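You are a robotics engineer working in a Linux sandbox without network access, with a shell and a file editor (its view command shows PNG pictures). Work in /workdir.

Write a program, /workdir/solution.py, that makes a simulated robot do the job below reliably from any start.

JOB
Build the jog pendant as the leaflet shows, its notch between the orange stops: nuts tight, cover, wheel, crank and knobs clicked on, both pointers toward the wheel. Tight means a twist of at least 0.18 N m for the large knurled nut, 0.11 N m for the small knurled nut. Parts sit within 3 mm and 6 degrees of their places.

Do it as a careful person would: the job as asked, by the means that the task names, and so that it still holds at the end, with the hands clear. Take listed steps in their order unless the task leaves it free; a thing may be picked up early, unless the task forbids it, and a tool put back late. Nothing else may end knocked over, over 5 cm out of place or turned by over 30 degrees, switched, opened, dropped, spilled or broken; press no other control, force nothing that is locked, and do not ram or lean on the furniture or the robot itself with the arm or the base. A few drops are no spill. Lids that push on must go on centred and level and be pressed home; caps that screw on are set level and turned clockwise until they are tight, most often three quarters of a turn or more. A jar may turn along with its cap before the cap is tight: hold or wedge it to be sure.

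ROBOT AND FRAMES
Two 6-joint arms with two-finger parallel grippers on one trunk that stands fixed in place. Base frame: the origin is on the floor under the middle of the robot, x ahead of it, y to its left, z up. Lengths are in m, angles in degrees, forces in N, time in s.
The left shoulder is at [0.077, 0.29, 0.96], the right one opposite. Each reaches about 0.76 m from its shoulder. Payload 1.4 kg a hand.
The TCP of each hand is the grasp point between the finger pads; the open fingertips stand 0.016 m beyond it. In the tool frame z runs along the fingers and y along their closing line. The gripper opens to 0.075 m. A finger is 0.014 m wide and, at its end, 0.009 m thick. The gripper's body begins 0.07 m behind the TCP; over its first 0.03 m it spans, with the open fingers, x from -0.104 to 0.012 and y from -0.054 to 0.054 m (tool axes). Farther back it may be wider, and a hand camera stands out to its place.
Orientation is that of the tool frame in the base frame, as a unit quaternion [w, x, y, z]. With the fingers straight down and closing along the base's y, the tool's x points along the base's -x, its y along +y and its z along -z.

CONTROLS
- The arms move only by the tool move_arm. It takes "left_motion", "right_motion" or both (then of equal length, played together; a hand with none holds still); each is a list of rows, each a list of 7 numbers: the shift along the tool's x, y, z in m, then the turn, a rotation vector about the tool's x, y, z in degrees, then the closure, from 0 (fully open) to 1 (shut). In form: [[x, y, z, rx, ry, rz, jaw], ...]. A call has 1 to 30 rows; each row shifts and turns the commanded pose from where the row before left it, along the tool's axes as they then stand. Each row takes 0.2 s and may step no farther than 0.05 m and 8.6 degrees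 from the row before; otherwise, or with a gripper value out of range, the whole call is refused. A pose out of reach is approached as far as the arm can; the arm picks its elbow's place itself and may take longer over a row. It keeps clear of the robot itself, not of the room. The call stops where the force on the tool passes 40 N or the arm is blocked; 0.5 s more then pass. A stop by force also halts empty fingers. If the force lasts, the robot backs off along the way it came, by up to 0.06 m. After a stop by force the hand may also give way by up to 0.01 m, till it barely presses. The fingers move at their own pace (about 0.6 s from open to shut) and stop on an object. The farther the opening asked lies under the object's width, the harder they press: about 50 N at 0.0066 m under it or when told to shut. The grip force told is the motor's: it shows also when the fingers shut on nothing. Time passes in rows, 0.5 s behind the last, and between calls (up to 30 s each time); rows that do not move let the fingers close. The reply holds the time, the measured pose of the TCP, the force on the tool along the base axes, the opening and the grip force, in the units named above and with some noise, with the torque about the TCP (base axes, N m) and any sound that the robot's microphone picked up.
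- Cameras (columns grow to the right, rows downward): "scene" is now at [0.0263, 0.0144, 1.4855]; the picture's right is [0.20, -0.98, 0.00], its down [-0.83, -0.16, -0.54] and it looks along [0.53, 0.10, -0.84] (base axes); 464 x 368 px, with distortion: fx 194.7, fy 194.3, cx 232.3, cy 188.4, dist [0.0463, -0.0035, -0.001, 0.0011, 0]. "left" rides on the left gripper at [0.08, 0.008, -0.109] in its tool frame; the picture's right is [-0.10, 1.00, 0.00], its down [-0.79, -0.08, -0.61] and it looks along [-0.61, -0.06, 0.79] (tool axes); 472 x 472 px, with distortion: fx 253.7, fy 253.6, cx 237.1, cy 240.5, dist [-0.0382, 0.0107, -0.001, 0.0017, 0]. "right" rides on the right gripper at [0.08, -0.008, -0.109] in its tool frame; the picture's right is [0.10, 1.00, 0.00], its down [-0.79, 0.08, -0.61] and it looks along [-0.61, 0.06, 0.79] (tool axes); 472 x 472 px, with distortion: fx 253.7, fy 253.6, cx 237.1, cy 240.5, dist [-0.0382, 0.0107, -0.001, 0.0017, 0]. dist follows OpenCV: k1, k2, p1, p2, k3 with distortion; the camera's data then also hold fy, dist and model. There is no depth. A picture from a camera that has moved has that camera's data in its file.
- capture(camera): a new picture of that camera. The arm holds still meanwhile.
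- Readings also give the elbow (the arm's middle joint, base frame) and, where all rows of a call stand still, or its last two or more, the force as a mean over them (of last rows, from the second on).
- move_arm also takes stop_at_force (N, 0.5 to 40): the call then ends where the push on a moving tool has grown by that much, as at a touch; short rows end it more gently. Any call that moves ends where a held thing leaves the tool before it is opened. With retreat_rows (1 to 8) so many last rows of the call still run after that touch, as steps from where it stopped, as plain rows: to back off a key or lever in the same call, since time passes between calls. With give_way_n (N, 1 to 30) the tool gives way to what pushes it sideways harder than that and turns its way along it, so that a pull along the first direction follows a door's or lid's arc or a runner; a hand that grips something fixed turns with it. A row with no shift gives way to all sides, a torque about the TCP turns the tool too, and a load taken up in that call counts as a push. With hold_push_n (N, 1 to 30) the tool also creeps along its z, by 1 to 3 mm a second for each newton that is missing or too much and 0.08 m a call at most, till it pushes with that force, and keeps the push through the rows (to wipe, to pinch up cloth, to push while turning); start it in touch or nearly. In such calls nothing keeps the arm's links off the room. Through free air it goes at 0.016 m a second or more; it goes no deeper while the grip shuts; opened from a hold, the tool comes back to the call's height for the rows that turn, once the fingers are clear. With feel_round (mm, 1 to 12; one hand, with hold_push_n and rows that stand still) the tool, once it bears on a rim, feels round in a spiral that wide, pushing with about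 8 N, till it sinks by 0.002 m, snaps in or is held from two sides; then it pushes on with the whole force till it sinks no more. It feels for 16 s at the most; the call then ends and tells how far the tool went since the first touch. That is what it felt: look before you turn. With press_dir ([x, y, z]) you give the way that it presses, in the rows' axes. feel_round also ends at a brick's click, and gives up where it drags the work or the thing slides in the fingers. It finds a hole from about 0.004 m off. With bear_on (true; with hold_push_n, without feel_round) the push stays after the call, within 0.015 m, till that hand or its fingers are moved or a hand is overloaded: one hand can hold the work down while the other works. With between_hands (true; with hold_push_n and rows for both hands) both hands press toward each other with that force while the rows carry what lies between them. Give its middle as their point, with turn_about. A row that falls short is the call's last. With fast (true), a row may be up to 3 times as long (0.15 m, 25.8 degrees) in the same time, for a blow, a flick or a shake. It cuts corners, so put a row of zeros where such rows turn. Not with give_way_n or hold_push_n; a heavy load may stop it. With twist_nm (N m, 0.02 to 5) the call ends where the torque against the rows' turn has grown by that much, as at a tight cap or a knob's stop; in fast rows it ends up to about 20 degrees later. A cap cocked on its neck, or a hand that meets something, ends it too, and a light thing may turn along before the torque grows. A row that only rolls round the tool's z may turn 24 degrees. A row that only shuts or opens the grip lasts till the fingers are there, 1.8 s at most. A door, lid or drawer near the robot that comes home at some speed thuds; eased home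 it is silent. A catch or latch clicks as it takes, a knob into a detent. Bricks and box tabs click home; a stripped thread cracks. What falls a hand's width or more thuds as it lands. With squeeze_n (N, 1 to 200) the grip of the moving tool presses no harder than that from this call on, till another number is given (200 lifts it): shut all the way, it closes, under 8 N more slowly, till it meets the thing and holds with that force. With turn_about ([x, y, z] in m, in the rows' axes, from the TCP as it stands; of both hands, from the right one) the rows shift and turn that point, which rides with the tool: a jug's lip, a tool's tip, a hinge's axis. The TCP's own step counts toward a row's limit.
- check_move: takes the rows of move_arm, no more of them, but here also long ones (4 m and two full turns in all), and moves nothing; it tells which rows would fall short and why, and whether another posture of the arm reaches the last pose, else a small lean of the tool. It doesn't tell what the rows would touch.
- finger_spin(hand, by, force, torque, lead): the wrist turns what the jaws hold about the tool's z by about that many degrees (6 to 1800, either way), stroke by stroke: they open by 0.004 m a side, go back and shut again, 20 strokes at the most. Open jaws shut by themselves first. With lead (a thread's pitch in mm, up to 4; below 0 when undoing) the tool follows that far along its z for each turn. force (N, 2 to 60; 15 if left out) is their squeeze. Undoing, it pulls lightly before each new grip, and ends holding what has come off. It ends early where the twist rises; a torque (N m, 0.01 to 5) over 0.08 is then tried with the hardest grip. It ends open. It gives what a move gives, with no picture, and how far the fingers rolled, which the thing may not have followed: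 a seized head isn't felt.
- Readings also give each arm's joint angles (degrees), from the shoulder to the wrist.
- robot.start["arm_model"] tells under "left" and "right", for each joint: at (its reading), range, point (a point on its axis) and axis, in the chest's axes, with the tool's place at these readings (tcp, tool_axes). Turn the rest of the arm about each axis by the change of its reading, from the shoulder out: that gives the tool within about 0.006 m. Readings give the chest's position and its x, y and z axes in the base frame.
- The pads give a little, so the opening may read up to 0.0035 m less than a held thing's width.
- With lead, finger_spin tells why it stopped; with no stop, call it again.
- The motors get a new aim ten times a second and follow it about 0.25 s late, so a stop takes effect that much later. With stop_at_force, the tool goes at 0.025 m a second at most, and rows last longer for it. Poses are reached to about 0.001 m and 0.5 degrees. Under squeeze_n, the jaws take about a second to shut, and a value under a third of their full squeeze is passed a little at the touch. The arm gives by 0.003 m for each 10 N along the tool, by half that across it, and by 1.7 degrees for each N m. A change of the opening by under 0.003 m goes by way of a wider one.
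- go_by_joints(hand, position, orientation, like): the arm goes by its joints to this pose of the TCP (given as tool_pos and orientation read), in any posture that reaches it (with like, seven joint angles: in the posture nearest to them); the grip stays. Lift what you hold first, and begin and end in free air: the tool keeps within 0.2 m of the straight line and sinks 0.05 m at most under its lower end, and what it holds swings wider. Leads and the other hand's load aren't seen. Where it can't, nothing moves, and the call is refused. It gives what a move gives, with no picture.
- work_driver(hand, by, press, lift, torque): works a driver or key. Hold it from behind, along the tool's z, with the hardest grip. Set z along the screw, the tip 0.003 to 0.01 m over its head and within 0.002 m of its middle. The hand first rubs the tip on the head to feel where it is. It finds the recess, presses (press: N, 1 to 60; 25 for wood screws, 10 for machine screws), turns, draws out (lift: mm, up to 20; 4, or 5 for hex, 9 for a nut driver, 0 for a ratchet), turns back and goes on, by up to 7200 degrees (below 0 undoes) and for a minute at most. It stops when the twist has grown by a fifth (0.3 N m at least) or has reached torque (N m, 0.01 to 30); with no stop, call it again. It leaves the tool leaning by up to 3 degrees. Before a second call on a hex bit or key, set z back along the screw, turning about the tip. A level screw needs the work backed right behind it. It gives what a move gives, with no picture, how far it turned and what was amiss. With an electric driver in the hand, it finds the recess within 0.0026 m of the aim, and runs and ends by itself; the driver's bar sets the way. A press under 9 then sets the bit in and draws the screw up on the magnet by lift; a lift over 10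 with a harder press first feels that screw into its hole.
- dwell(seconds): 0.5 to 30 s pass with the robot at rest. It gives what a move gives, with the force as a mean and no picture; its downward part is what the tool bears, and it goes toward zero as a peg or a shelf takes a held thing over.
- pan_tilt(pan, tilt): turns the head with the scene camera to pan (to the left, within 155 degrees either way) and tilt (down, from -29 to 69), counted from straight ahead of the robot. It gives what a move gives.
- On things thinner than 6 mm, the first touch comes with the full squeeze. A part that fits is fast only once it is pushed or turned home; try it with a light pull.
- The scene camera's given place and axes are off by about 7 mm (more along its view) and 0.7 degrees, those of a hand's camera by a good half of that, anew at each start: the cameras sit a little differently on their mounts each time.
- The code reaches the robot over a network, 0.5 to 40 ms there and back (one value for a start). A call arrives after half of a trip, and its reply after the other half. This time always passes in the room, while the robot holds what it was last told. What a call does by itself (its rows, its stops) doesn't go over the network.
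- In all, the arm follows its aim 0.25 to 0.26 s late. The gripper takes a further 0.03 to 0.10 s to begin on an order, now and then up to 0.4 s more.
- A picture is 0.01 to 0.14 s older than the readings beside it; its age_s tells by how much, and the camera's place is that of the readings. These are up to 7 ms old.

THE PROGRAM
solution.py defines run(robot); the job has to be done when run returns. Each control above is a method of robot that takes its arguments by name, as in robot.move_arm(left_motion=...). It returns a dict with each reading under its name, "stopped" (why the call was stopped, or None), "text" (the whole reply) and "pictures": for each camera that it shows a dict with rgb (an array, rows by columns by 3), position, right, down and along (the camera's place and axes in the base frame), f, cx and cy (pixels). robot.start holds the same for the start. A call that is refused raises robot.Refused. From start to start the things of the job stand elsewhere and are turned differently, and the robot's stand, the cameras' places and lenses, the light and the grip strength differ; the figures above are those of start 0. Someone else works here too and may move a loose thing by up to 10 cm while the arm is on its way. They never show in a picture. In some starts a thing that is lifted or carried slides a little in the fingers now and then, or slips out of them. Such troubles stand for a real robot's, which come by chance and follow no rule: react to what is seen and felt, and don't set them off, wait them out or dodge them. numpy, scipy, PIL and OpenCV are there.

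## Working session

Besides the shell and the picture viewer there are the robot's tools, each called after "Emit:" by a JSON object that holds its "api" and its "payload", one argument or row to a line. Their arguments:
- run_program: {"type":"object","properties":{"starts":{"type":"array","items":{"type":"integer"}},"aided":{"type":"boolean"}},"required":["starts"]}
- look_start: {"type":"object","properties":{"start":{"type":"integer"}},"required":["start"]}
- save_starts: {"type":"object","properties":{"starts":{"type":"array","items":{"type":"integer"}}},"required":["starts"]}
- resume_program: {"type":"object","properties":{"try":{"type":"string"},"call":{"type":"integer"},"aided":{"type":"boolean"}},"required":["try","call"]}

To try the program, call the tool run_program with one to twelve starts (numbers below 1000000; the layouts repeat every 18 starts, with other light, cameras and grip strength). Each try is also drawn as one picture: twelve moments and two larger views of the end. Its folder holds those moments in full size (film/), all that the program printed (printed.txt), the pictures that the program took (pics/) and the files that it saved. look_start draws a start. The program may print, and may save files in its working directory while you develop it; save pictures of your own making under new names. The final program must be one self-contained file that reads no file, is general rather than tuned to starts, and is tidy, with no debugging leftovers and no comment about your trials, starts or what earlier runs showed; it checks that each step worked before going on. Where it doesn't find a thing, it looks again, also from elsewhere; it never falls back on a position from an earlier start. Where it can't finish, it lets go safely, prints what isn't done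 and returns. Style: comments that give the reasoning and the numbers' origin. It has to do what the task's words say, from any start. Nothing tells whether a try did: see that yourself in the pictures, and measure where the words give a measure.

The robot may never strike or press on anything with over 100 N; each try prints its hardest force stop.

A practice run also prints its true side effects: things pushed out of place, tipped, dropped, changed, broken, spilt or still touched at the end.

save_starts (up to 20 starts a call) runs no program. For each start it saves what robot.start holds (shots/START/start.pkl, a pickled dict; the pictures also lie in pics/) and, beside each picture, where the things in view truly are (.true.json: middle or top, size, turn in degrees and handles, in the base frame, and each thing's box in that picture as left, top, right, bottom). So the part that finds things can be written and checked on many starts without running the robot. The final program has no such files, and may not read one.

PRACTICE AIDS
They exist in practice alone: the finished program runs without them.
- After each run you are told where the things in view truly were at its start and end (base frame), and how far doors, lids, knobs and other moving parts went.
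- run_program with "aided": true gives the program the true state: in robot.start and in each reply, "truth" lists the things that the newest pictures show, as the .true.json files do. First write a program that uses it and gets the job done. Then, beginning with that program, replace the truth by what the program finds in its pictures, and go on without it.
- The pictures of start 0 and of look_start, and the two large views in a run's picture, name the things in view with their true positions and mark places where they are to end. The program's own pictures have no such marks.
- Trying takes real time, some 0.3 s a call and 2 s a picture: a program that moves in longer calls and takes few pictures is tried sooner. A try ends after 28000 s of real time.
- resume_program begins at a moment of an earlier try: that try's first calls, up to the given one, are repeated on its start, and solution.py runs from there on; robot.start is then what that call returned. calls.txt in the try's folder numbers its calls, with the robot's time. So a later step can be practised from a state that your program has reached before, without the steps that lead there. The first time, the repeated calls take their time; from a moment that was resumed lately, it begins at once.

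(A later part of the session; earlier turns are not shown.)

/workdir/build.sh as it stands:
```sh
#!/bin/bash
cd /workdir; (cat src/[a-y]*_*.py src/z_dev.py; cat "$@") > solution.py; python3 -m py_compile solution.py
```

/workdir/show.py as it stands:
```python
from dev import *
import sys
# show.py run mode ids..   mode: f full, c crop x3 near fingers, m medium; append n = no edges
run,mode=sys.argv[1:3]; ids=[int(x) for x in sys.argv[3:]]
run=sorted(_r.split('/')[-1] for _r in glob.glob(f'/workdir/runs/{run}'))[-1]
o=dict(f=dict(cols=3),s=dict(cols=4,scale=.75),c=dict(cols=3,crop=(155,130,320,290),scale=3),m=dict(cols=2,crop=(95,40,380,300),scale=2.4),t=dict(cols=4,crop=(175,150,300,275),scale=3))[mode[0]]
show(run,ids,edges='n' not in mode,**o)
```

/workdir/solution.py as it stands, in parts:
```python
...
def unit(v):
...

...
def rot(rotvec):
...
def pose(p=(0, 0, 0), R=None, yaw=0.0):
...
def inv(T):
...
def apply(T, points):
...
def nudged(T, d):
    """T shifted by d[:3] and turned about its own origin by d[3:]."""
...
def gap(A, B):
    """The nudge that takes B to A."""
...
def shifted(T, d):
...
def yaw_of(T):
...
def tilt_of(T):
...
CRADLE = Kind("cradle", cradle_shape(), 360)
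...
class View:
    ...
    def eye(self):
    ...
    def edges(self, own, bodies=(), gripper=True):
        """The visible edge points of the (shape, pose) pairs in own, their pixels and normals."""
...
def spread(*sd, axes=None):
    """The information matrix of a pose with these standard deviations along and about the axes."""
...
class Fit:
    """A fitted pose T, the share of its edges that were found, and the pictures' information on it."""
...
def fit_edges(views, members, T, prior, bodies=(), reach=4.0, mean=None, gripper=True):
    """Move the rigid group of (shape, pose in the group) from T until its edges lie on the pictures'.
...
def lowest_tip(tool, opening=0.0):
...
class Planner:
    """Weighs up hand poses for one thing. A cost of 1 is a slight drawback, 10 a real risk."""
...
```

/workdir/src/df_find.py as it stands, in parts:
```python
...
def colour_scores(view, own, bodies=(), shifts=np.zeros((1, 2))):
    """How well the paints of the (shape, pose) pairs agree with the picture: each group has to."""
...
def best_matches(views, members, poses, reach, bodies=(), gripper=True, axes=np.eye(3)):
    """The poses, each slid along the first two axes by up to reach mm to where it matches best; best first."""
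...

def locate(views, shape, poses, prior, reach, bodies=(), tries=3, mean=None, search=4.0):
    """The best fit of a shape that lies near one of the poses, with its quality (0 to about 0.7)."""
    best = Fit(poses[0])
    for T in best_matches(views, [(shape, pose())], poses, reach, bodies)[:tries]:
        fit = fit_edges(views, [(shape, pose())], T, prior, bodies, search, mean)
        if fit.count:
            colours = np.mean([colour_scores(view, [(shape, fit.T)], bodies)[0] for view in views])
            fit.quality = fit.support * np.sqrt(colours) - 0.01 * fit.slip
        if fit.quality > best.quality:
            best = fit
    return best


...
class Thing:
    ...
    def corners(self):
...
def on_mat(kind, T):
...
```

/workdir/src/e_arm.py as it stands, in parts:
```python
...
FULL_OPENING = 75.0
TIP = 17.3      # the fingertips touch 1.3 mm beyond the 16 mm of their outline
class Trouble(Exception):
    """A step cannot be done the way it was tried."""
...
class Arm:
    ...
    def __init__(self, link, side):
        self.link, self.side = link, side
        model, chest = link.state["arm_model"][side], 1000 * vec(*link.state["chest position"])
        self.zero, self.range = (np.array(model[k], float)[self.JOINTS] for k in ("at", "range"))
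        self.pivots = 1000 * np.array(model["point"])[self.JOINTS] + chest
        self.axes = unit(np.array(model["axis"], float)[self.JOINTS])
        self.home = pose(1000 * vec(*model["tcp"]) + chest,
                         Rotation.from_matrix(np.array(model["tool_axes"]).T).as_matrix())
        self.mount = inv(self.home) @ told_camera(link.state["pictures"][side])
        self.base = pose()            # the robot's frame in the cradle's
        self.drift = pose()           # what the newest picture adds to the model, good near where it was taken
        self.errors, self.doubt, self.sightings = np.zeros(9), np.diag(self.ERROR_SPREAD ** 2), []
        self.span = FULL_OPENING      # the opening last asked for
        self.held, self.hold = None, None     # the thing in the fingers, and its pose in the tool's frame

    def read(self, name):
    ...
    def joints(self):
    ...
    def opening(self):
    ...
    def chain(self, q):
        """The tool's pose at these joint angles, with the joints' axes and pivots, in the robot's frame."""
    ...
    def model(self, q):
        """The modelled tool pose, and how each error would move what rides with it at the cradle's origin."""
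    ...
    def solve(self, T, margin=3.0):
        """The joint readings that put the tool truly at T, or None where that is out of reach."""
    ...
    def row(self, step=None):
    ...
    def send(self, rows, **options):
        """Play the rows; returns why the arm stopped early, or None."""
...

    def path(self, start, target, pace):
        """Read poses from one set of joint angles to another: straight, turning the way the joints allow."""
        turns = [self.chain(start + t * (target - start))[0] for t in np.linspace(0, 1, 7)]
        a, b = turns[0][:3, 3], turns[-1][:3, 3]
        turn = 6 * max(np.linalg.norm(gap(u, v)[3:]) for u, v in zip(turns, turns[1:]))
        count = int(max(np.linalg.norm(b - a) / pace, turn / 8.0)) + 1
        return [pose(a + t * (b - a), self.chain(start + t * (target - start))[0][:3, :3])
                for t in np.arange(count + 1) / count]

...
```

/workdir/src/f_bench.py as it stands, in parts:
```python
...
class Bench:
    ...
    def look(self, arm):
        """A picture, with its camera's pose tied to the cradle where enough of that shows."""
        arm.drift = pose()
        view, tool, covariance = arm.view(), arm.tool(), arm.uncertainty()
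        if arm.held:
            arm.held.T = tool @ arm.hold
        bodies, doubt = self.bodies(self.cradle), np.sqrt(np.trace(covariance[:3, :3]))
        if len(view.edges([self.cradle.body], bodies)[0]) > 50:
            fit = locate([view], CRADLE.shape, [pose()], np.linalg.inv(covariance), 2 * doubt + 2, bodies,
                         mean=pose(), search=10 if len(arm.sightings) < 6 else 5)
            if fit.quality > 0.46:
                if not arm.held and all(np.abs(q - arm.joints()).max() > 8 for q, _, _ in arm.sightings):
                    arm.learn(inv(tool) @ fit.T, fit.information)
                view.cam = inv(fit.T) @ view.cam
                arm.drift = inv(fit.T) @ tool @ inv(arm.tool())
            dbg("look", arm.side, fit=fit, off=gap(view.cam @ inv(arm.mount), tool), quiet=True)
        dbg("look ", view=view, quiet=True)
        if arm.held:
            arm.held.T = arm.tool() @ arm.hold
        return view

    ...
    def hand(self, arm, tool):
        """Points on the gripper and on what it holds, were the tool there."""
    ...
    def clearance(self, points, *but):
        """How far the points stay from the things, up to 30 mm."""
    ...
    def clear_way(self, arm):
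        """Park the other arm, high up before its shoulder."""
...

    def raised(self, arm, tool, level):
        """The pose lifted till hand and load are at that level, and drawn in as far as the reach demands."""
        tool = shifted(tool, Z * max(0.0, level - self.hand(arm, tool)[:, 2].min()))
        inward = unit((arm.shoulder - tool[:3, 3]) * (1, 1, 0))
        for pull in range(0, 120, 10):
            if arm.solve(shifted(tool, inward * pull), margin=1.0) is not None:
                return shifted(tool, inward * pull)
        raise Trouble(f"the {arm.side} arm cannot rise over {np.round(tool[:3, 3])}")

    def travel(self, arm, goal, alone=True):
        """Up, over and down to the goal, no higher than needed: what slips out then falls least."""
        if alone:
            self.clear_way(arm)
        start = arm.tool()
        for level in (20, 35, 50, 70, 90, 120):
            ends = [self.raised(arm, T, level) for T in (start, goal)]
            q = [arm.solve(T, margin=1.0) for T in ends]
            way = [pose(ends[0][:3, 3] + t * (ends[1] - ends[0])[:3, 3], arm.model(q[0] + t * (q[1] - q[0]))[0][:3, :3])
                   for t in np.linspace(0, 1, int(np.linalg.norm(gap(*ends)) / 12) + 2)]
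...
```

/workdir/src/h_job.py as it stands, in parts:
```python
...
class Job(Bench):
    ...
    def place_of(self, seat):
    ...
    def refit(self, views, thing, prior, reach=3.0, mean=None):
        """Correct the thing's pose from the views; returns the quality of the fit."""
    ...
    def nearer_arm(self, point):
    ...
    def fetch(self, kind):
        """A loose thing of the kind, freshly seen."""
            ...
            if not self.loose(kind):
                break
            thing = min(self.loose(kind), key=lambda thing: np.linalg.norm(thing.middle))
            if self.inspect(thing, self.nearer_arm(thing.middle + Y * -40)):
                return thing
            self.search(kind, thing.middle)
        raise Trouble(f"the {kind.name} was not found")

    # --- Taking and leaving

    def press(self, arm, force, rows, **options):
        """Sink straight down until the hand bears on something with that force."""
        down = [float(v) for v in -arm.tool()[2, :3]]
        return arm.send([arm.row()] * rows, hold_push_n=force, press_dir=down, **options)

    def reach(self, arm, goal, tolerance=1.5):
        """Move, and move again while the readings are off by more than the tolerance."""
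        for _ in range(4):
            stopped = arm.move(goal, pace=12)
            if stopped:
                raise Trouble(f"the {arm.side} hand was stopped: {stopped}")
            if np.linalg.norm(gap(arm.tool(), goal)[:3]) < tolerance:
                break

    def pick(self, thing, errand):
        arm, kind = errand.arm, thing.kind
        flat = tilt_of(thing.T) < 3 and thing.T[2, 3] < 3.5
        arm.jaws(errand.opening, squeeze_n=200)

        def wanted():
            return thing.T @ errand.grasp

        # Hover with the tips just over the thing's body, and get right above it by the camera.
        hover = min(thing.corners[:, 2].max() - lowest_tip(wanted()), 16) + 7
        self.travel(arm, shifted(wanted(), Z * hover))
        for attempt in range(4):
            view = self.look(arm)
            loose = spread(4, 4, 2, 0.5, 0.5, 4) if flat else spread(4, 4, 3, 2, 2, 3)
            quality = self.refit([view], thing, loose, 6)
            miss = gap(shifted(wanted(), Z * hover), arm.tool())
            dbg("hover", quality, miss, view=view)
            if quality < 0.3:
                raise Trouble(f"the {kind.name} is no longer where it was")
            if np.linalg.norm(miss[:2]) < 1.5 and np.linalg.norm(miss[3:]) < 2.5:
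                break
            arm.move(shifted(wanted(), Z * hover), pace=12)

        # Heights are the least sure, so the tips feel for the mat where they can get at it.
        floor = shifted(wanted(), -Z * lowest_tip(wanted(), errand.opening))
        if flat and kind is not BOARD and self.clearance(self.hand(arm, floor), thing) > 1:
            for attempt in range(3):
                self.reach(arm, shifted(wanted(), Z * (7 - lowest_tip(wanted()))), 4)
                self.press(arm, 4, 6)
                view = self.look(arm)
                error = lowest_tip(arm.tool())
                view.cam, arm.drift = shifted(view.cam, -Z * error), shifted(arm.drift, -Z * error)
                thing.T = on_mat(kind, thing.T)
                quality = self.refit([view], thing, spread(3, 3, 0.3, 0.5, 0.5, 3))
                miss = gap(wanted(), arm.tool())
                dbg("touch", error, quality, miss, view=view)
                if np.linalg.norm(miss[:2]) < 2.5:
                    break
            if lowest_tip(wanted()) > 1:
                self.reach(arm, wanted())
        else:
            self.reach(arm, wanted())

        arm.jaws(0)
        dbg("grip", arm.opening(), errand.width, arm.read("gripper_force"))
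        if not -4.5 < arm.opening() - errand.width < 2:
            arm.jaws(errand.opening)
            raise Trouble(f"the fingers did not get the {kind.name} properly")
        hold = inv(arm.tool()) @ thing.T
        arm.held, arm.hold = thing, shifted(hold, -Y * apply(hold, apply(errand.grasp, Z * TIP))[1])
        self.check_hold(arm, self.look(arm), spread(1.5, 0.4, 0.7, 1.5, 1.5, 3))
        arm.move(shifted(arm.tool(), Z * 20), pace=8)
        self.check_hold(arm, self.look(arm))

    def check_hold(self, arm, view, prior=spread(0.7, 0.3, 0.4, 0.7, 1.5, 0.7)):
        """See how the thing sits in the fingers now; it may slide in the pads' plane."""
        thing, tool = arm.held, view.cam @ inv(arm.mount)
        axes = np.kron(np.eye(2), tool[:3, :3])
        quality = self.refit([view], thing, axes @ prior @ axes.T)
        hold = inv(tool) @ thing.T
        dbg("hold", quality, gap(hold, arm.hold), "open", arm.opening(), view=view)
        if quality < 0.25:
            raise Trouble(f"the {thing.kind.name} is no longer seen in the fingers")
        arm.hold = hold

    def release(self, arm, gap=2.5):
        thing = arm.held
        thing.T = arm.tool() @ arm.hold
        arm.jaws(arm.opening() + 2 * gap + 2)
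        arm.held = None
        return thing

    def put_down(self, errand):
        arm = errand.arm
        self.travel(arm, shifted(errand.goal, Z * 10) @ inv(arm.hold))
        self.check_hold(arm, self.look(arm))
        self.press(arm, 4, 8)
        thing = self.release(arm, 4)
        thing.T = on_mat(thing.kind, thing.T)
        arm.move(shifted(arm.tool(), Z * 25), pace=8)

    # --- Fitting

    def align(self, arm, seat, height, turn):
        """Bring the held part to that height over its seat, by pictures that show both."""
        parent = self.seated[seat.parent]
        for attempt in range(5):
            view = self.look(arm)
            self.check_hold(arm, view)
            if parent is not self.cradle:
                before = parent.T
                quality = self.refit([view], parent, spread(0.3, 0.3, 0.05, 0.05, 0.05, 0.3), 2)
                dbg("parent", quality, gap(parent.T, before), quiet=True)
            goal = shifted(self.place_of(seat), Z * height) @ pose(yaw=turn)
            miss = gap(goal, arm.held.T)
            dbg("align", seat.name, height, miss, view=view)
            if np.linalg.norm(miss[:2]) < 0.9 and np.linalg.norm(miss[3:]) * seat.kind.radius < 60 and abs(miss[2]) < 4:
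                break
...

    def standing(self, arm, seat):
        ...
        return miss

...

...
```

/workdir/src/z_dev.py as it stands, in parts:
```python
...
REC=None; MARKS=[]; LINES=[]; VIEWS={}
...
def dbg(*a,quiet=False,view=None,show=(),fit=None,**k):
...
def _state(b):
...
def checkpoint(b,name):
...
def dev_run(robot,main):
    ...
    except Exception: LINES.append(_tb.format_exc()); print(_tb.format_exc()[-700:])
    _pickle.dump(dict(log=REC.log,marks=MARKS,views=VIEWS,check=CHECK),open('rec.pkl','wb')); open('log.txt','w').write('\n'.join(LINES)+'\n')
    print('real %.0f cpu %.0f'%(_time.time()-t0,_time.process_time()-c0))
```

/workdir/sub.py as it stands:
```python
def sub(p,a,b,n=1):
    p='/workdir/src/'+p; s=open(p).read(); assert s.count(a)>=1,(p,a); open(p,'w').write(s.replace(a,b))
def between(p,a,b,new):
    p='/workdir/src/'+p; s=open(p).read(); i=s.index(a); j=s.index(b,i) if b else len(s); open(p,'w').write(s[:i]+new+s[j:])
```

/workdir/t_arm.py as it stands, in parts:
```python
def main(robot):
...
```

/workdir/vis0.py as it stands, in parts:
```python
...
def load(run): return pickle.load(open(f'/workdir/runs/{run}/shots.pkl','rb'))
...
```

```bash
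cd /workdir
python3 - <<'E'
from sub import *
between('e_arm.py','    def path(self, start, target, pace):',None,'''    def rows_between(self, start, target, pace):
        """Rows from one set of joint angles to another: straight, turning the way the joints allow, easing in and out."""
        turns = [self.chain(start + t * (target - start))[0] for t in np.linspace(0, 1, 7)]
        a, b = turns[0][:3, 3], turns[-1][:3, 3]
        turn = 6 * max(np.linalg.norm(gap(u, v)[3:]) for u, v in zip(turns, turns[1:]))
        count = int(max(np.linalg.norm(b - a) / pace, turn / min(8.0, pace / 2.5)) - 0.2) + 1
        speeds = np.ones(count) if pace < 4 else np.r_[0.3, 0.7, np.ones(count - 1), 0.6, 0.3, 0.1]
        path = [pose(a + t * (b - a), self.chain(start + t * (target - start))[0][:3, :3])
                for t in np.r_[0, np.cumsum(speeds) / speeds.sum()]]
        return [self.row(inv(u) @ v) for u, v in zip(path, path[1:])]

    def within_reach(self, goal, most=120):
        """The pose, drawn toward the shoulder as far as the reach demands, with its joint angles."""
        inward = unit((self.shoulder - goal[:3, 3]) * (1, 1, 0))
        for pull in np.arange(0, np.sqrt(most), 0.7) ** 2:
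            q = self.solve(shifted(goal, inward * pull), margin=0.5)
            if q is not None:
                return shifted(goal, inward * pull), q
        raise Trouble(f"the {self.side} arm cannot reach {np.round(goal[:3, 3])}")

    def aimed(self):
        """Where the tool would come to rest in free air under the present command."""
        return self.drift @ self.model(self.command)[0]

    def follow(self, poses, pace, **options):
        """Play rows through the true poses."""
        rows = []
        for goal in poses:
            target = self.within_reach(goal, 12)[1]
            rows += self.rows_between(self.command, target, pace)
            self.command = target
        stopped = self.send(rows, **options)
        if stopped:
            self.command = self.joints()
            raise Trouble(f"the {self.side} arm was stopped: {stopped}")

    def move(self, goal, pace=35.0):
        """Move through free air. Friction leaves the arm a millimetre or two off; more than that is mended."""
        for _ in range(3):
            self.follow([goal], pace)
            off = np.linalg.norm(gap(self.tool(), self.aimed())[:3])
            self.command = self.command + (0.3 if off < 6 else 1.0) * (self.joints() - self.command)
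            if off < 6:
                return

    def creep(self, *steps, about=None):
        """Shift (and turn) the command slowly, step by step: only then does the arm keep to within a millimetre of it."""
        poses, about = [self.aimed()], pose() if about is None else about
        for step in steps:
            poses.append(nudged(poses[-1] @ about, np.r_[step, np.zeros(6 - len(step))]) @ inv(about))
        self.follow(poses[1:], 2.5)

    def push(self):
        """The force with which the hand bears down, good to 1.5 N."""
        return self.read("contact_force")[2]

    def jaws(self, span, **options):
        self.span = float(np.clip(span, 0, FULL_OPENING))
        return self.send([self.row()], **options)
''')
sub('e_arm.py','''        self.span = FULL_OPENING      # the opening last asked for
''','''        self.command = self.joints()  # the joint angles of the pose last asked for, from which rows count
        self.span = FULL_OPENING      # the opening last asked for
''')
sub('df_find.py','''def locate(views, shape, poses, prior, reach, bodies=(), tries=3, mean=None, search=4.0):
    """The best fit of a shape that lies near one of the poses, with its quality (0 to about 0.7)."""
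    best = Fit(poses[0])
    for T in best_matches(views, [(shape, pose())], poses, reach, bodies)[:tries]:
        fit = fit_edges(views, [(shape, pose())], T, prior, bodies, search, mean)
        if fit.count:
            colours = np.mean([colour_scores(view, [(shape, fit.T)], bodies)[0] for view in views])
''','''def locate(views, shape, poses, prior, reach, bodies=(), tries=3, mean=None, search=4.0, riders=()):
    """The best fit of a shape, and the riders fixed to it, near one of the poses; with its quality (0 to about 0.7)."""
    best, members = Fit(poses[0]), [(shape, pose()), *riders]
    for T in best_matches(views, members, poses, reach, bodies)[:tries]:
        fit = fit_edges(views, members, T, prior, bodies, search, mean)
        if fit.count:
            own = [(s, fit.T @ M) for s, M in members]
            colours = np.mean([colour_scores(view, own, bodies)[0] for view in views])
''')
sub('f_bench.py','''        bodies, doubt = self.bodies(self.cradle), np.sqrt(np.trace(covariance[:3, :3]))
        if len(view.edges([self.cradle.body], bodies)[0]) > 50:
            fit = locate([view], CRADLE.shape, [pose()], np.linalg.inv(covariance), 2 * doubt + 2, bodies,
                         mean=pose(), search=10 if len(arm.sightings) < 6 else 5)
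            if fit.quality > 0.46:
''','''        fixed = [thing for thing in self.things if thing.fixed]
        bodies, doubt = self.bodies(*fixed), np.sqrt(np.trace(covariance[:3, :3]))
        view.anchored = False
        if len(view.edges([thing.body for thing in fixed], bodies)[0]) > 50:
            fit = locate([view], CRADLE.shape, [pose()], np.linalg.inv(covariance), 2 * doubt + 2, bodies, mean=pose(),
                         search=10 if len(arm.sightings) < 6 else 5, riders=[thing.body for thing in fixed[1:]])
            if fit.quality > 0.44:
                view.anchored = True
''')
between('f_bench.py','    def raised(self, arm, tool, level):',None,'''    def raised(self, arm, tool, level):
        """The pose lifted till hand and load are at that level, and its joint angles."""
        return arm.within_reach(shifted(tool, Z * max(0.0, level - self.hand(arm, tool)[:, 2].min())))

    def travel(self, arm, goal, alone=True):
        """Up, over and down to the goal, no higher than needed: what slips out then falls least."""
        if alone:
            self.clear_way(arm)
        start = arm.tool()
        for level in (20, 35, 50, 70, 90, 120):
            ends, q = zip(*[self.raised(arm, T, level) for T in (start, goal)])
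            way = [pose(ends[0][:3, 3] + t * (ends[1] - ends[0])[:3, 3], arm.model(q[0] + t * (q[1] - q[0]))[0][:3, :3])
                   for t in np.linspace(0, 1, int(np.linalg.norm(gap(*ends)) / 12) + 2)]
            if all(self.clearance(self.hand(arm, T)) > 12 for T in way):
                break
        for T in [T for T, plain in zip(ends, (start, goal)) if np.linalg.norm(gap(T, plain)) > 1] + [goal]:
            arm.move(T, pace=28.0 if arm.held else 40.0)
''')
between('h_job.py','    # --- Taking and leaving',None,'''    # --- Taking and leaving

    def descend(self, arm, measure, height, last, about=None):
        """Come down from a height over a goal to the last height, steering by pictures.

        measure() takes a picture and tells the nudge that leads to the goal. Friction leaves the arm a little off
        its command at each stop, so each picture is heeded less than the one before; and while the hand is
        not in line at the last height, it bobs, which frees the joints.
        """
        for k in range(9):
            miss = measure() + np.r_[Z * height, 0, 0, 0]
            aside, askew = np.linalg.norm(miss[:2]), np.linalg.norm(miss[3:])
            dbg("  descend", height, miss)
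            if height <= last and k > 0 and (aside < 0.7 + 0.12 * k and askew < 1 + 0.2 * k or k == 8):
                return miss
            miss *= max(0.4, 1 / (1 + 0.7 * k))
            lower = max(last, height - 5)
            if height > last:
                arm.creep(miss + np.r_[Z * (lower - height), 0, 0, 0], about=about)
            else:
                arm.creep(miss + np.r_[Z * 5, 0, 0, 0], -Z * 5, about=about)
            height = lower

    def ease_off(self, arm):
        """Take the load off the hand, which would else spring when it lets go."""
        arm.creep(gap(shifted(arm.tool(), -Z * 2), arm.aimed()))

    def pick(self, thing, errand):
        arm, kind = errand.arm, thing.kind
        flat = tilt_of(thing.T) < 3 and thing.T[2, 3] < 3.5
        arm.jaws(errand.opening, squeeze_n=200)

        def measure(prior=spread(4, 4, 1.2, 0.5, 0.5, 4) if flat else spread(4, 4, 2, 2, 2, 3)):
            view = self.look(arm)
            mean = on_mat(kind, pose(thing.T[:3, 3], yaw=yaw_of(thing.T))) if flat else None
            quality = self.refit([view], thing, prior, 6, mean)
            dbg("hover", quality, thing.T[:3, 3], view=view, quiet=True)
            if quality < 0.3:
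                raise Trouble(f"the {kind.name} is no longer where it was")
            return gap(thing.T @ errand.grasp, arm.tool())

        tips = lowest_tip(thing.T @ errand.grasp, errand.opening)
        hover = min(thing.corners[:, 2].max() - tips, 16) + 4
        self.travel(arm, shifted(thing.T @ errand.grasp, Z * (hover + 5)))
        self.descend(arm, measure, hover + 5, hover)
        # For a thin thing the tips go down onto the mat: 5 mm too far is a push of 2.5 N.
        arm.creep(-Z * (hover + 5 * (tips < 1)))
        miss = measure()
        dbg("down", miss, "tips", lowest_tip(arm.tool()), arm.push())

        arm.jaws(0)
        dbg("grip", arm.opening(), errand.width)
        if not -4.5 < arm.opening() - errand.width < 2:
            arm.jaws(errand.opening)
            raise Trouble(f"the fingers did not get the {kind.name} properly")
        hold = inv(arm.tool()) @ thing.T
        arm.held, arm.hold = thing, shifted(hold, -Y * apply(hold, apply(errand.grasp, Z * TIP))[1])
        self.check_hold(arm, self.look(arm), spread(1.5, 0.4, 0.7, 1.5, 1.5, 3))
        arm.creep(Z * (10 + 5 * (tips < 1)))
        self.check_hold(arm, self.look(arm))

    def check_hold(self, arm, view, prior=spread(0.7, 0.3, 0.4, 0.7, 1.5, 0.7)):
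        """See how the thing sits in the fingers now; it may slide in the pads' plane."""
        thing, tool = arm.held, view.cam @ inv(arm.mount)
        axes = np.kron(np.eye(2), tool[:3, :3])
        quality = self.refit([view], thing, axes @ prior @ axes.T)
        hold = inv(tool) @ thing.T
        dbg("hold", quality, gap(hold, arm.hold), "open", arm.opening(), view=view)
        if quality < 0.25:
            raise Trouble(f"the {thing.kind.name} is no longer seen in the fingers")
        arm.hold = hold

    def release(self, arm, gap=2.5):
        thing = arm.held
        self.ease_off(arm)
        thing.T = arm.tool() @ arm.hold
        arm.jaws(arm.opening() + 2 * gap + 2)
        arm.held = None
        return thing

    def put_down(self, errand):
        arm = errand.arm
        self.travel(arm, shifted(errand.goal, Z * 10) @ inv(arm.hold))
        self.check_hold(arm, self.look(arm))
        arm.creep(-Z * 17)
        thing = self.release(arm, 4)
        thing.T = on_mat(thing.kind, thing.T)
        arm.creep(Z * 15)

    # --- Fitting

    def offset(self, arm, seat, turn, prior=spread(0.7, 0.3, 0.4, 0.7, 1.5, 0.7)):
        """Take a picture, and tell the nudge that would bring the held part to its seat."""
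        view = self.look(arm)
        self.check_hold(arm, view, prior)
        dbg("offset", view.anchored, quiet=True)
        return gap(self.place_of(seat) @ pose(yaw=turn), arm.held.T)

    def insert(self, seat, errand):
        arm = errand.arm
        turn = yaw_of(inv(self.place_of(seat)) @ errand.goal)
        height = seat.entries[0] + 12
        self.travel(arm, shifted(errand.goal, Z * height) @ inv(arm.hold))
        for attempt in range(5):
            for entry in seat.entries if attempt == 0 else seat.entries[-1:]:
                self.descend(arm, lambda: self.offset(arm, seat, turn), height, entry + 3, arm.hold)
                height = entry + 3
            checkpoint(self, f"{seat.name} over {attempt}")
            arm.creep(-Z * (height + 8))
            miss = self.offset(arm, seat, turn)
            dbg("standing", seat.name, miss, arm.push())
            if miss[2] < -2:
                # Slide toward the seat and round it, still pushing.
                toward = np.r_[miss[:2], 0]
                arm.creep(2 * toward, *[rot(Z * a) @ X * 4 for a in (0, 120, 210, 300, 30, 180)], -2 * toward)
                miss = self.offset(arm, seat, turn)
                dbg("wiggled", seat.name, miss, arm.push())
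            if miss[2] > -2:
                break
            height += 5
            arm.creep(Z * (height + 8))
        else:
            raise Trouble(f"the {seat.name} does not go into its place")
        checkpoint(self, seat.name + " in")
        thing = self.release(arm)
        arm.creep(Z * 15)
        view = self.look(arm)
        quality = self.refit([view], thing, spread(1, 1, 1.5, 1.5, 1.5, 2))
        dbg("seated", seat.name, quality, gap(thing.T, self.place_of(seat)), thing.T[:3, 3], view=view)
        thing.fixed, self.seated[seat.name] = True, thing

    def mount(self, seat):
        for attempt in range(4):
            thing = self.fetch(seat.kind)
            planner, place = Planner(self, thing), self.place_of(seat)
            goals = [(0, place @ pose(yaw=yaw)) for yaw in range(0, 360, seat.kind.turn or 15)]
            errand = planner.best(goals, seat.entries[0] + 12, seat.stiffness)
            if errand is None or errand.cost > 8:
                detour = planner.aside(self.nearer_arm(place[:3, 3]))
                if detour and (errand is None or detour.cost + 3 < errand.cost):
                    dbg("relay", thing.kind.name, detour.arm.side, detour.cost, detour.goal[:3, 3], yaw_of(detour.goal))
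                    self.pick(thing, detour)
                    self.put_down(detour)
                    continue
            if errand is None:
                raise Trouble(f"no arm can take the {seat.kind.name} to its place")
            tool = thing.T @ errand.grasp
            dbg("errand", seat.name, errand.arm.side, errand.cost, "yaw", yaw_of(tool @ pose(yaw=180)), "lean", 180 - tilt_of(errand.grasp), "open", errand.opening)
            self.pick(thing, errand)
            self.insert(seat, errand)
            return
''')
sub('z_dev.py',"_pickle.dump(dict(log=REC.log,","_pickle.dump(dict(n0=N0,log=REC.log,")
E
cat > resume.py <<'E'
# resume.py RUN "checkpoint" main.py  -> builds solution.py with STATE embedded, prints call number
import sys,glob,pickle,base64,zlib,subprocess
run=sorted(glob.glob(f'/workdir/runs/{sys.argv[1]}'))[-1]
R=pickle.load(open(run+'/rec.pkl','rb'))
if len(sys.argv)<3: print({k:v['n'] for k,v in R['check'].items()}); sys.exit()
st=R['check'][sys.argv[2]]
open('/workdir/_state.py','w').write('import base64 as _b,zlib as _z\nSTATE=_pickle.loads(_z.decompress(_b.b64decode(%r)))\n'%base64.b64encode(zlib.compress(pickle.dumps(st))))
subprocess.run(['/workdir/build.sh','_state.py',sys.argv[3]]); print(run.split('/')[-1],'call',st['n'])
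E
./build.sh t_job.py
```

```text
(no output)
```

Emit:
{"api": "run_program", "payload": {
  "starts": [1,5,13]
}}

```text
start 1: the program ran to its end; ended at 362 s after 249 calls; force stops 0; side effects: jog switch0 is still touched; picture: runs/015_start1/film.png
truly, at the start (base frame, m): back shell middle [0.447, 0.16, 0.749], turned -92.0 degrees; circuit board middle [0.407, 0.379, 0.749], turned -96.0 degrees; round encoder middle [0.577, 0.355, 0.763], turned 45.0 degrees; rotary switch middle [0.516, 0.251, 0.76], turned -25.0 degrees; rotary switch middle [0.615, 0.25, 0.76], turned 113.0 degrees; cable gland middle [0.586, 0.181, 0.747], turned 9.0 degrees; scale ring middle [0.377, -0.298, 0.75], turned -162.0 degrees; front cover middle [0.419, -0.071, 0.746], turned -89.0 degrees; large knurled nut middle [0.534, -0.072, 0.744], turned 126.0 degrees; hand wheel middle [0.544, -0.162, 0.747], turned -93.0 degrees; crank handle middle [0.438, -0.229, 0.753], turned -153.0 degrees; small knurled nut middle [0.48, -0.251, 0.744], turned -54.0 degrees; small knurled nut middle [0.437, -0.143, 0.744], turned 173.0 degrees; selector knob middle [0.595, -0.041, 0.748], turned -173.0 degrees; selector knob middle [0.485, -0.147, 0.748], turned 54.0 degrees; assembly cradle middle [0.45, 0.03, 0.752], turned -90.0 degrees
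truly, at the end (base frame, m): back shell middle [0.45, 0.03, 0.763], turned -90.0 degrees; circuit board middle [0.456, 0.029, 0.77], turned -90.0 degrees; rotary switch middle [0.407, 0.028, 0.796], turned 0.0 degrees; rotary switch middle [0.615, 0.25, 0.76], turned 113.0 degrees; cable gland middle [0.586, 0.181, 0.747], turned 9.0 degrees; scale ring middle [0.377, -0.298, 0.75], turned -162.0 degrees; front cover middle [0.419, -0.071, 0.746], turned -89.0 degrees; large knurled nut middle [0.534, -0.072, 0.744], turned 126.0 degrees; hand wheel middle [0.544, -0.162, 0.747], turned -93.0 degrees; crank handle middle [0.438, -0.229, 0.753], turned -153.0 degrees; small knurled nut middle [0.48, -0.251, 0.744], turned -54.0 degrees; small knurled nut middle [0.437, -0.143, 0.744], turned 173.0 degrees; selector knob middle [0.595, -0.041, 0.748], turned -173.0 degrees; selector knob middle [0.485, -0.147, 0.748], turned 54.0 degrees; assembly cradle middle [0.45, 0.03, 0.752], turned -90.0 degrees; ring peg middle [0.385, -0.175, 0.748], turned -90.0 degrees
Traceback (most recent call last):
  File "solution.py", line 1824, in dev_run
    try: main(REC)
         ~~~~^^^^^
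  File "solution.py", line 1832, in main
    b.mount(seat); checkpoint(b,seat.name)
    ~~~~~~~^^^^^^
  File "solution.py", line 1761, in mount
    self.insert(seat, errand)
    ~~~~~~~~~~~^^^^^^^^^^^^^^
  File "solution.py", line 1734, in insert
    raise Trouble(f"the {seat.name} does not go into its place")
<run_path>.Trouble: the near switch does not go into its place

real 430 cpu 118

start 5: the program ran to its end; ended at 472 s after 324 calls; force stops 0; side effects: jog gland is still touched; picture: runs/015_start5/film.png
truly, at the start (base frame, m): back shell middle [0.39, 0.247, 0.749], turned -100.0 degrees; circuit board middle [0.395, 0.4, 0.762], turned -133.0 degrees; round encoder middle [0.526, 0.483, 0.763], turned -7.0 degrees; rotary switch middle [0.524, 0.233, 0.76], turned 132.0 degrees; cable gland middle [0.547, 0.351, 0.747], turned -97.0 degrees; scale ring middle [0.563, -0.16, 0.743], turned -112.0 degrees; front cover middle [0.402, 0.019, 0.746], turned -88.0 degrees; large knurled nut middle [0.407, -0.092, 0.744], turned 103.0 degrees; hand wheel middle [0.48, -0.075, 0.747], turned 59.0 degrees; crank handle middle [0.528, 0.12, 0.753], turned 140.0 degrees; small knurled nut middle [0.405, -0.193, 0.744], turned -79.0 degrees; small knurled nut middle [0.481, -0.217, 0.744], turned 121.0 degrees; selector knob middle [0.513, 0.038, 0.748], turned -102.0 degrees; selector knob middle [0.576, 0.048, 0.748], turned -90.0 degrees; handwheel pendant middle [0.41, -0.618, 1.022], turned -94.0 degrees; assembly cradle middle [0.4, 0.13, 0.752], turned -90.0 degrees
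truly, at the end (base frame, m): back shell middle [0.4, 0.13, 0.763], turned -90.0 degrees; circuit board middle [0.407, 0.129, 0.77], turned -91.0 degrees; round encoder middle [0.447, 0.128, 0.786], turned 101.0 degrees; rotary switch middle [0.39, 0.129, 0.783], turned -1.0 degrees; rotary switch middle [0.356, 0.13, 0.783], turned 89.0 degrees; cable gland middle [0.309, 0.131, 0.779], turned -90.0 degrees; scale ring middle [0.563, -0.16, 0.743], turned -112.0 degrees; front cover middle [0.402, 0.019, 0.746], turned -88.0 degrees; large knurled nut middle [0.407, -0.092, 0.744], turned 103.0 degrees; hand wheel middle [0.48, -0.075, 0.747], turned 59.0 degrees; small knurled nut middle [0.405, -0.193, 0.744], turned -79.0 degrees; small knurled nut middle [0.481, -0.217, 0.744], turned 121.0 degrees; selector knob middle [0.513, 0.038, 0.748], turned -102.0 degrees; selector knob middle [0.576, 0.048, 0.748], turned -90.0 degrees; assembly cradle middle [0.4, 0.13, 0.752], turned -90.0 degrees; ring peg middle [0.335, -0.075, 0.748], turned -90.0 degrees
~~~~~~~^^^^^^^^^^^^^^^^^^^^^^^^^^^^^^^^^^^^^^^^^^^^^^^^^^^^^^^^^^^^^^^^^^^^^^^^
  File "solution.py", line 1622, in descend
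    miss = measure() + np.r_[Z * height, 0, 0, 0]
           ~~~~~~~^^
  File "solution.py", line 1717, in <lambda>
    self.descend(arm, lambda: self.offset(arm, seat, turn), height, entry + 3, arm.hold)
                              ~~~~~~~~~~~^^^^^^^^^^^^^^^^^
  File "solution.py", line 1706, in offset
    self.check_hold(arm, view, prior)
    ~~~~~~~~~~~~~~~^^^^^^^^^^^^^^^^^^
  File "solution.py", line 1681, in check_hold
    raise Trouble(f"the {thing.kind.name} is no longer seen in the fingers")
<run_path>.Trouble: the cable gland is no longer seen in the fingers

real 519 cpu 134

start 13: the program ran to its end; ended at 471 s after 312 calls; force stops 0; side effects: none; picture: runs/015_start13/film.png
truly, at the start (base frame, m): back shell middle [0.404, 0.132, 0.749], turned -88.0 degrees; circuit board middle [0.346, 0.212, 0.763], turned -96.0 degrees; round encoder middle [0.454, 0.346, 0.763], turned 45.0 degrees; rotary switch middle [0.327, 0.306, 0.76], turned -71.0 degrees; rotary switch middle [0.525, 0.102, 0.76], turned -176.0 degrees; cable gland middle [0.467, 0.221, 0.747], turned 0.0 degrees; scale ring middle [0.537, -0.252, 0.743], turned 91.0 degrees; front cover middle [0.405, -0.097, 0.746], turned -86.0 degrees; large knurled nut middle [0.41, -0.164, 0.744], turned -94.0 degrees; hand wheel middle [0.472, -0.173, 0.747], turned -79.0 degrees; crank handle middle [0.39, -0.206, 0.753], turned 53.0 degrees; small knurled nut middle [0.38, -0.279, 0.744], turned -67.0 degrees; small knurled nut middle [0.439, -0.249, 0.744], turned -55.0 degrees; selector knob middle [0.542, 0.018, 0.748], turned -114.0 degrees; selector knob middle [0.567, -0.079, 0.748], turned -68.0 degrees; ring peg middle [0.335, -0.175, 0.748], turned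 -90.0 degrees
truly, at the end (base frame, m): back shell middle [0.4, 0.03, 0.763], turned -90.0 degrees; circuit board middle [0.406, 0.03, 0.77], turned -91.0 degrees; round encoder middle [0.446, 0.029, 0.786], turned -5.0 degrees; rotary switch middle [0.39, 0.029, 0.783], turned -91.0 degrees; rotary switch middle [0.356, 0.03, 0.783], turned 180.0 degrees; cable gland middle [0.467, 0.221, 0.747], turned 0.0 degrees; scale ring middle [0.537, -0.252, 0.743], turned 91.0 degrees; front cover middle [0.405, -0.097, 0.746], turned -86.0 degrees; large knurled nut middle [0.41, -0.164, 0.744], turned -94.0 degrees; hand wheel middle [0.472, -0.173, 0.747], turned -79.0 degrees; small knurled nut middle [0.38, -0.279, 0.744], turned -67.0 degrees; small knurled nut middle [0.439, -0.249, 0.744], turned -55.0 degrees; selector knob middle [0.542, 0.018, 0.748], turned -114.0 degrees; selector knob middle [0.567, -0.079, 0.748], turned -68.0 degrees; board rest middle [0.375, 0.24, 0.748], turned -90.0 degrees; assembly cradle middle [0.4, 0.03, 0.752], turned -90.0 degrees
Traceback (most recent call last):
  File "solution.py", line 1824, in dev_run
    try: main(REC)
         ~~~~^^^^^
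  File "solution.py", line 1832, in main
    b.mount(seat); checkpoint(b,seat.name)
    ~~~~~~~^^^^^^
  File "solution.py", line 1760, in mount
    self.pick(thing, errand)
    ~~~~~~~~~^^^^^^^^^^^^^^^
  File "solution.py", line 1659, in pick
    miss = measure()
  File "solution.py", line 1650, in measure
    raise Trouble(f"the {kind.name} is no longer where it was")
<run_path>.Trouble: the cable gland is no longer where it was

real 504 cpu 129
```

```bash
cd /workdir && ./lg 015_start1 68 215 "hover\|offset\| hold " | cut -c1-120 | head -90
```

```text
81 125s found cover 0.71 ring 0.71 l nut 0.68 board 0.67 l nut 0.65 e nut 0.65 knob 0.64 shell 0.64 g peg 0.63 wheel 0.5
86 164s inspect back shell 0.66 [-0.1 0.3 -0.8 0.1 -0.1 0.0] tilt 0.16 [-2.9 130.7 8.4] #40
86 164s errand shell left 0.33 yaw -1.97 lean 0.00 open 71.70
90 171s descend 21.78 [0 -3.2 0.5 -0.7 0.7 -0.4]
92 172s descend 16.78 [0.2 -1.3 0.9 -0.3 0 0.1]
94 174s descend 16.78 [-1.0 0.1 -1.2 -0.1 0.1 0.2]
96 176s descend 16.78 [-0.2 -0.1 -0.8 -0.1 -0.1 0.2]
98 178s down [0.8 0.1 -0.4 -0.2 -0.2 0.2] tips 3.30 2.00
99 180s grip 57.10 57.70
107 191s descend 21 [-0.4 -0.8 -4.0 -0.7 0 -0.5]
109 193s descend 16 [1.2 -0.7 2.3 -0.4 -0.4 0.2]
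111 194s descend 12 [0.5 -0.3 4.5 -0.2 0.1 0.2]
113 196s standing shell [0.5 -0.2 -1.4 0.2 0.1 0.2] 2.80
117 203s seated shell 0.63 [-0.5 0.3 0.9 -0.1 0.3 -0.2] [-0.5 0.3 14.9] #52
122 211s inspect circuit board 0.46 [-2.1 4.2 -0.3 0.4 0.1 0.4] tilt 0.63 [-44.1 353.4 7.6] #54
122 211s errand board left 1.73 yaw -5.87 lean 0.00 open 37.80
126 219s descend 20.35 [0.7 -3.7 3.6 -0.5 0 -0.6]
128 220s descend 15.35 [-1.0 0.1 0.3 -0.2 0 0.0]
130 222s descend 15.35 [-1.0 1.3 0.4 0 0.1 0.2]
132 224s descend 15.35 [-1.1 0.8 -0.7 0.1 0.2 0.3]
134 226s descend 15.35 [1.5 1.2 0.5 0.1 -0.1 0.4]
136 227s descend 15.35 [0.5 1.1 -0.1 0.1 0.1 0.1]
138 230s down [-0.1 0.3 -0.1 0.1 0.4 0.0] tips 5.02 0.90
139 231s grip 22.40 23.80
146 242s descend 22.50 [-0.9 -0.8 2.7 -0.5 0 -0.0]
148 243s descend 17.50 [1.0 0.1 2.0 -0.6 -0.1 -0.1]
150 244s descend 13.50 [0.8 0.3 0.1 -0.5 -0.1 -0.2]
152 246s standing board [0 0.6 -0.1 1.7 0.2 0.1] 2.30
156 252s seated board 0.44 [0.4 -0.6 -0.4 -1.6 -0.8 -0.1] [6.1 -0.3 21.4] #68
161 260s inspect rotary switch 0.45 [-1.1 0.9 2.0 0 0 -0.1] tilt 0.22 [65.0 224.1 19.2] #70
161 260s errand near switch left 0.09 yaw -24.87 lean 0.00 open 33.80
166 268s descend 25 [-1.4 -2.4 -3.9 0 0.8 0.5]
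168 269s descend 20 [0.1 -1.7 0.4 -0.2 -0.1 -0.1]
170 271s descend 20 [-0.7 -1.6 -1.3 -0.2 0 -0.3]
172 272s descend 20 [0.3 0.1 2.0 0.1 0 0.3]
174 274s down [0.4 0.3 0 -0.2 0.1 -0.2] tips 7.65 0.80
175 276s grip 18.50 19.80
182 284s descend 17 [-0.8 -2.1 -2.4 0.3 0.3 -0.2]
184 286s descend 12 [-1.0 -0.8 -0.2 0.4 0.2 -0.3]
186 287s descend 8 [-1.6 0 -0.9 0.5 0.1 -0.2]
188 290s descend 8 [1.5 -1.8 0.9 -0.1 -0.2 -0.2]
190 292s descend 8 [1.2 0.9 -2.3 0.1 -0.3 -0.2]
192 294s descend 8 [1.9 0.8 1.2 0.2 -1.1 0.0]
194 297s descend 8 [-0.7 1.3 -1.3 0 0.4 0.2]
196 299s descend 8 [-0.5 0.9 -1.4 0.1 0.8 0.3]
198 301s standing near switch [-1.9 2.0 -6.2 0.3 0.8 0.2] 3.80
200 305s wiggled near switch [-1.4 2.0 -6.3 1.1 0.3 0.2] 3.70
202 307s descend 13 [1.6 0.9 3.1 0.2 -0.2 0.2]
204 308s descend 8 [-1.0 -0.1 -3.5 0 0.5 0.1]
206 310s descend 8 [-1.2 0.4 -3.8 0.3 1.0 -0.1]
208 312s descend 8 [-0.8 0.2 -3.3 0 0.4 -0.1]
210 314s standing near switch [-1.2 0.6 -6.4 -0.1 0.4 -0.1] 4.90
212 318s wiggled near switch [-1.3 0.7 -6.5 0.1 0.3 0.1] 3.80
214 320s descend 13 [1.1 -0.5 3.9 0.1 -0.2 0.2]
```

```bash
cd /workdir && ./lg 015_start1 195 250 "hover\|offset" | grep "standing\|wiggled\|hold" | cut -c1-120 | head -30; python3 show.py 015_start1 c 68 80 86 87 88 92
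```

```text
196 299s hold 0.46 [-0.2 0.1 0 0.2 -0.4 0.1] open 18.50 #85
198 301s hold 0.50 [0.1 0 -0.2 -0.2 0.1 -0.1] open 18.50 #86
198 301s standing near switch [-1.9 2.0 -6.2 0.3 0.8 0.2] 3.80
200 305s hold 0.48 [0.3 0 -0.3 0.1 0.3 0.0] open 18.50 #87
200 305s wiggled near switch [-1.4 2.0 -6.3 1.1 0.3 0.2] 3.70
202 307s hold 0.53 [0 0 -0.1 -0.1 -0.2 0.0] open 18.50 #88
204 308s hold 0.51 [0 0 -0.1 0.2 -0.1 -0.1] open 18.50 #89
206 310s hold 0.50 [-0.1 0 0 0.2 -0.6 -0.0] open 18.50 #90
208 312s hold 0.50 [0.1 0 -0.1 -0.1 0.3 0.0] open 18.50 #91
210 314s hold 0.54 [0 0 0 -0.1 0.1 0.0] open 18.50 #92
210 314s standing near switch [-1.2 0.6 -6.4 -0.1 0.4 -0.1] 4.90
212 318s hold 0.54 [0.1 0.1 -0.1 -0.1 -0.1 0.2] open 18.50 #93
212 318s wiggled near switch [-1.3 0.7 -6.5 0.1 0.3 0.1] 3.80
214 320s hold 0.45 [0 -0.3 -0.1 0.5 -0.1 0.1] open 18.50 #94
216 321s hold 0.52 [0 0.1 0 0.1 -0.1 0.1] open 18.50 #95
218 323s hold 0.49 [-0.2 0 0.1 0 -0.4 0.0] open 18.50 #96
220 324s hold 0.53 [0.1 0 0 -0.2 0.2 -0.1] open 18.50 #97
222 327s hold 0.51 [0.1 0.1 0 -0.1 0.2 -0.0] open 18.50 #98
222 327s standing near switch [-0.9 0.3 -6.6 -0.4 0.3 -0.1] 6.20
224 330s hold 0.53 [0.1 0.1 -0.1 0 0.1 -0.0] open 18.50 #99
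224 330s wiggled near switch [-1.1 0.5 -6.5 0.1 0.3 -0.0] 4.10
226 334s hold 0.47 [0 0 -0.1 0.2 -0.5 -0.0] open 18.50 #100
228 335s hold 0.52 [0 0 0 0 0.3 0.0] open 18.50 #101
230 337s hold 0.46 [0.3 -0.1 -0.1 0.1 0.4 -0.2] open 18.50 #102
232 339s hold 0.52 [-0.2 0 0 -0.2 -0.3 -0.0] open 18.50 #103
234 341s hold 0.50 [0 0 0.0 -0.1 0.1 -0.0] open 18.50 #104
234 341s standing near switch [-1.1 0 -6.7 -0.2 0.2 0.0] 7.90
236 345s hold 0.53 [0 0 0 0.1 0 -0.0] open 18.50 #105
236 345s wiggled near switch [-1.4 0.2 -6.6 0.4 0.4 0.2] 5.80
238 348s hold 0.51 [0 0 0 -0.1 -0.1 -0.1] open 18.50 #106
```

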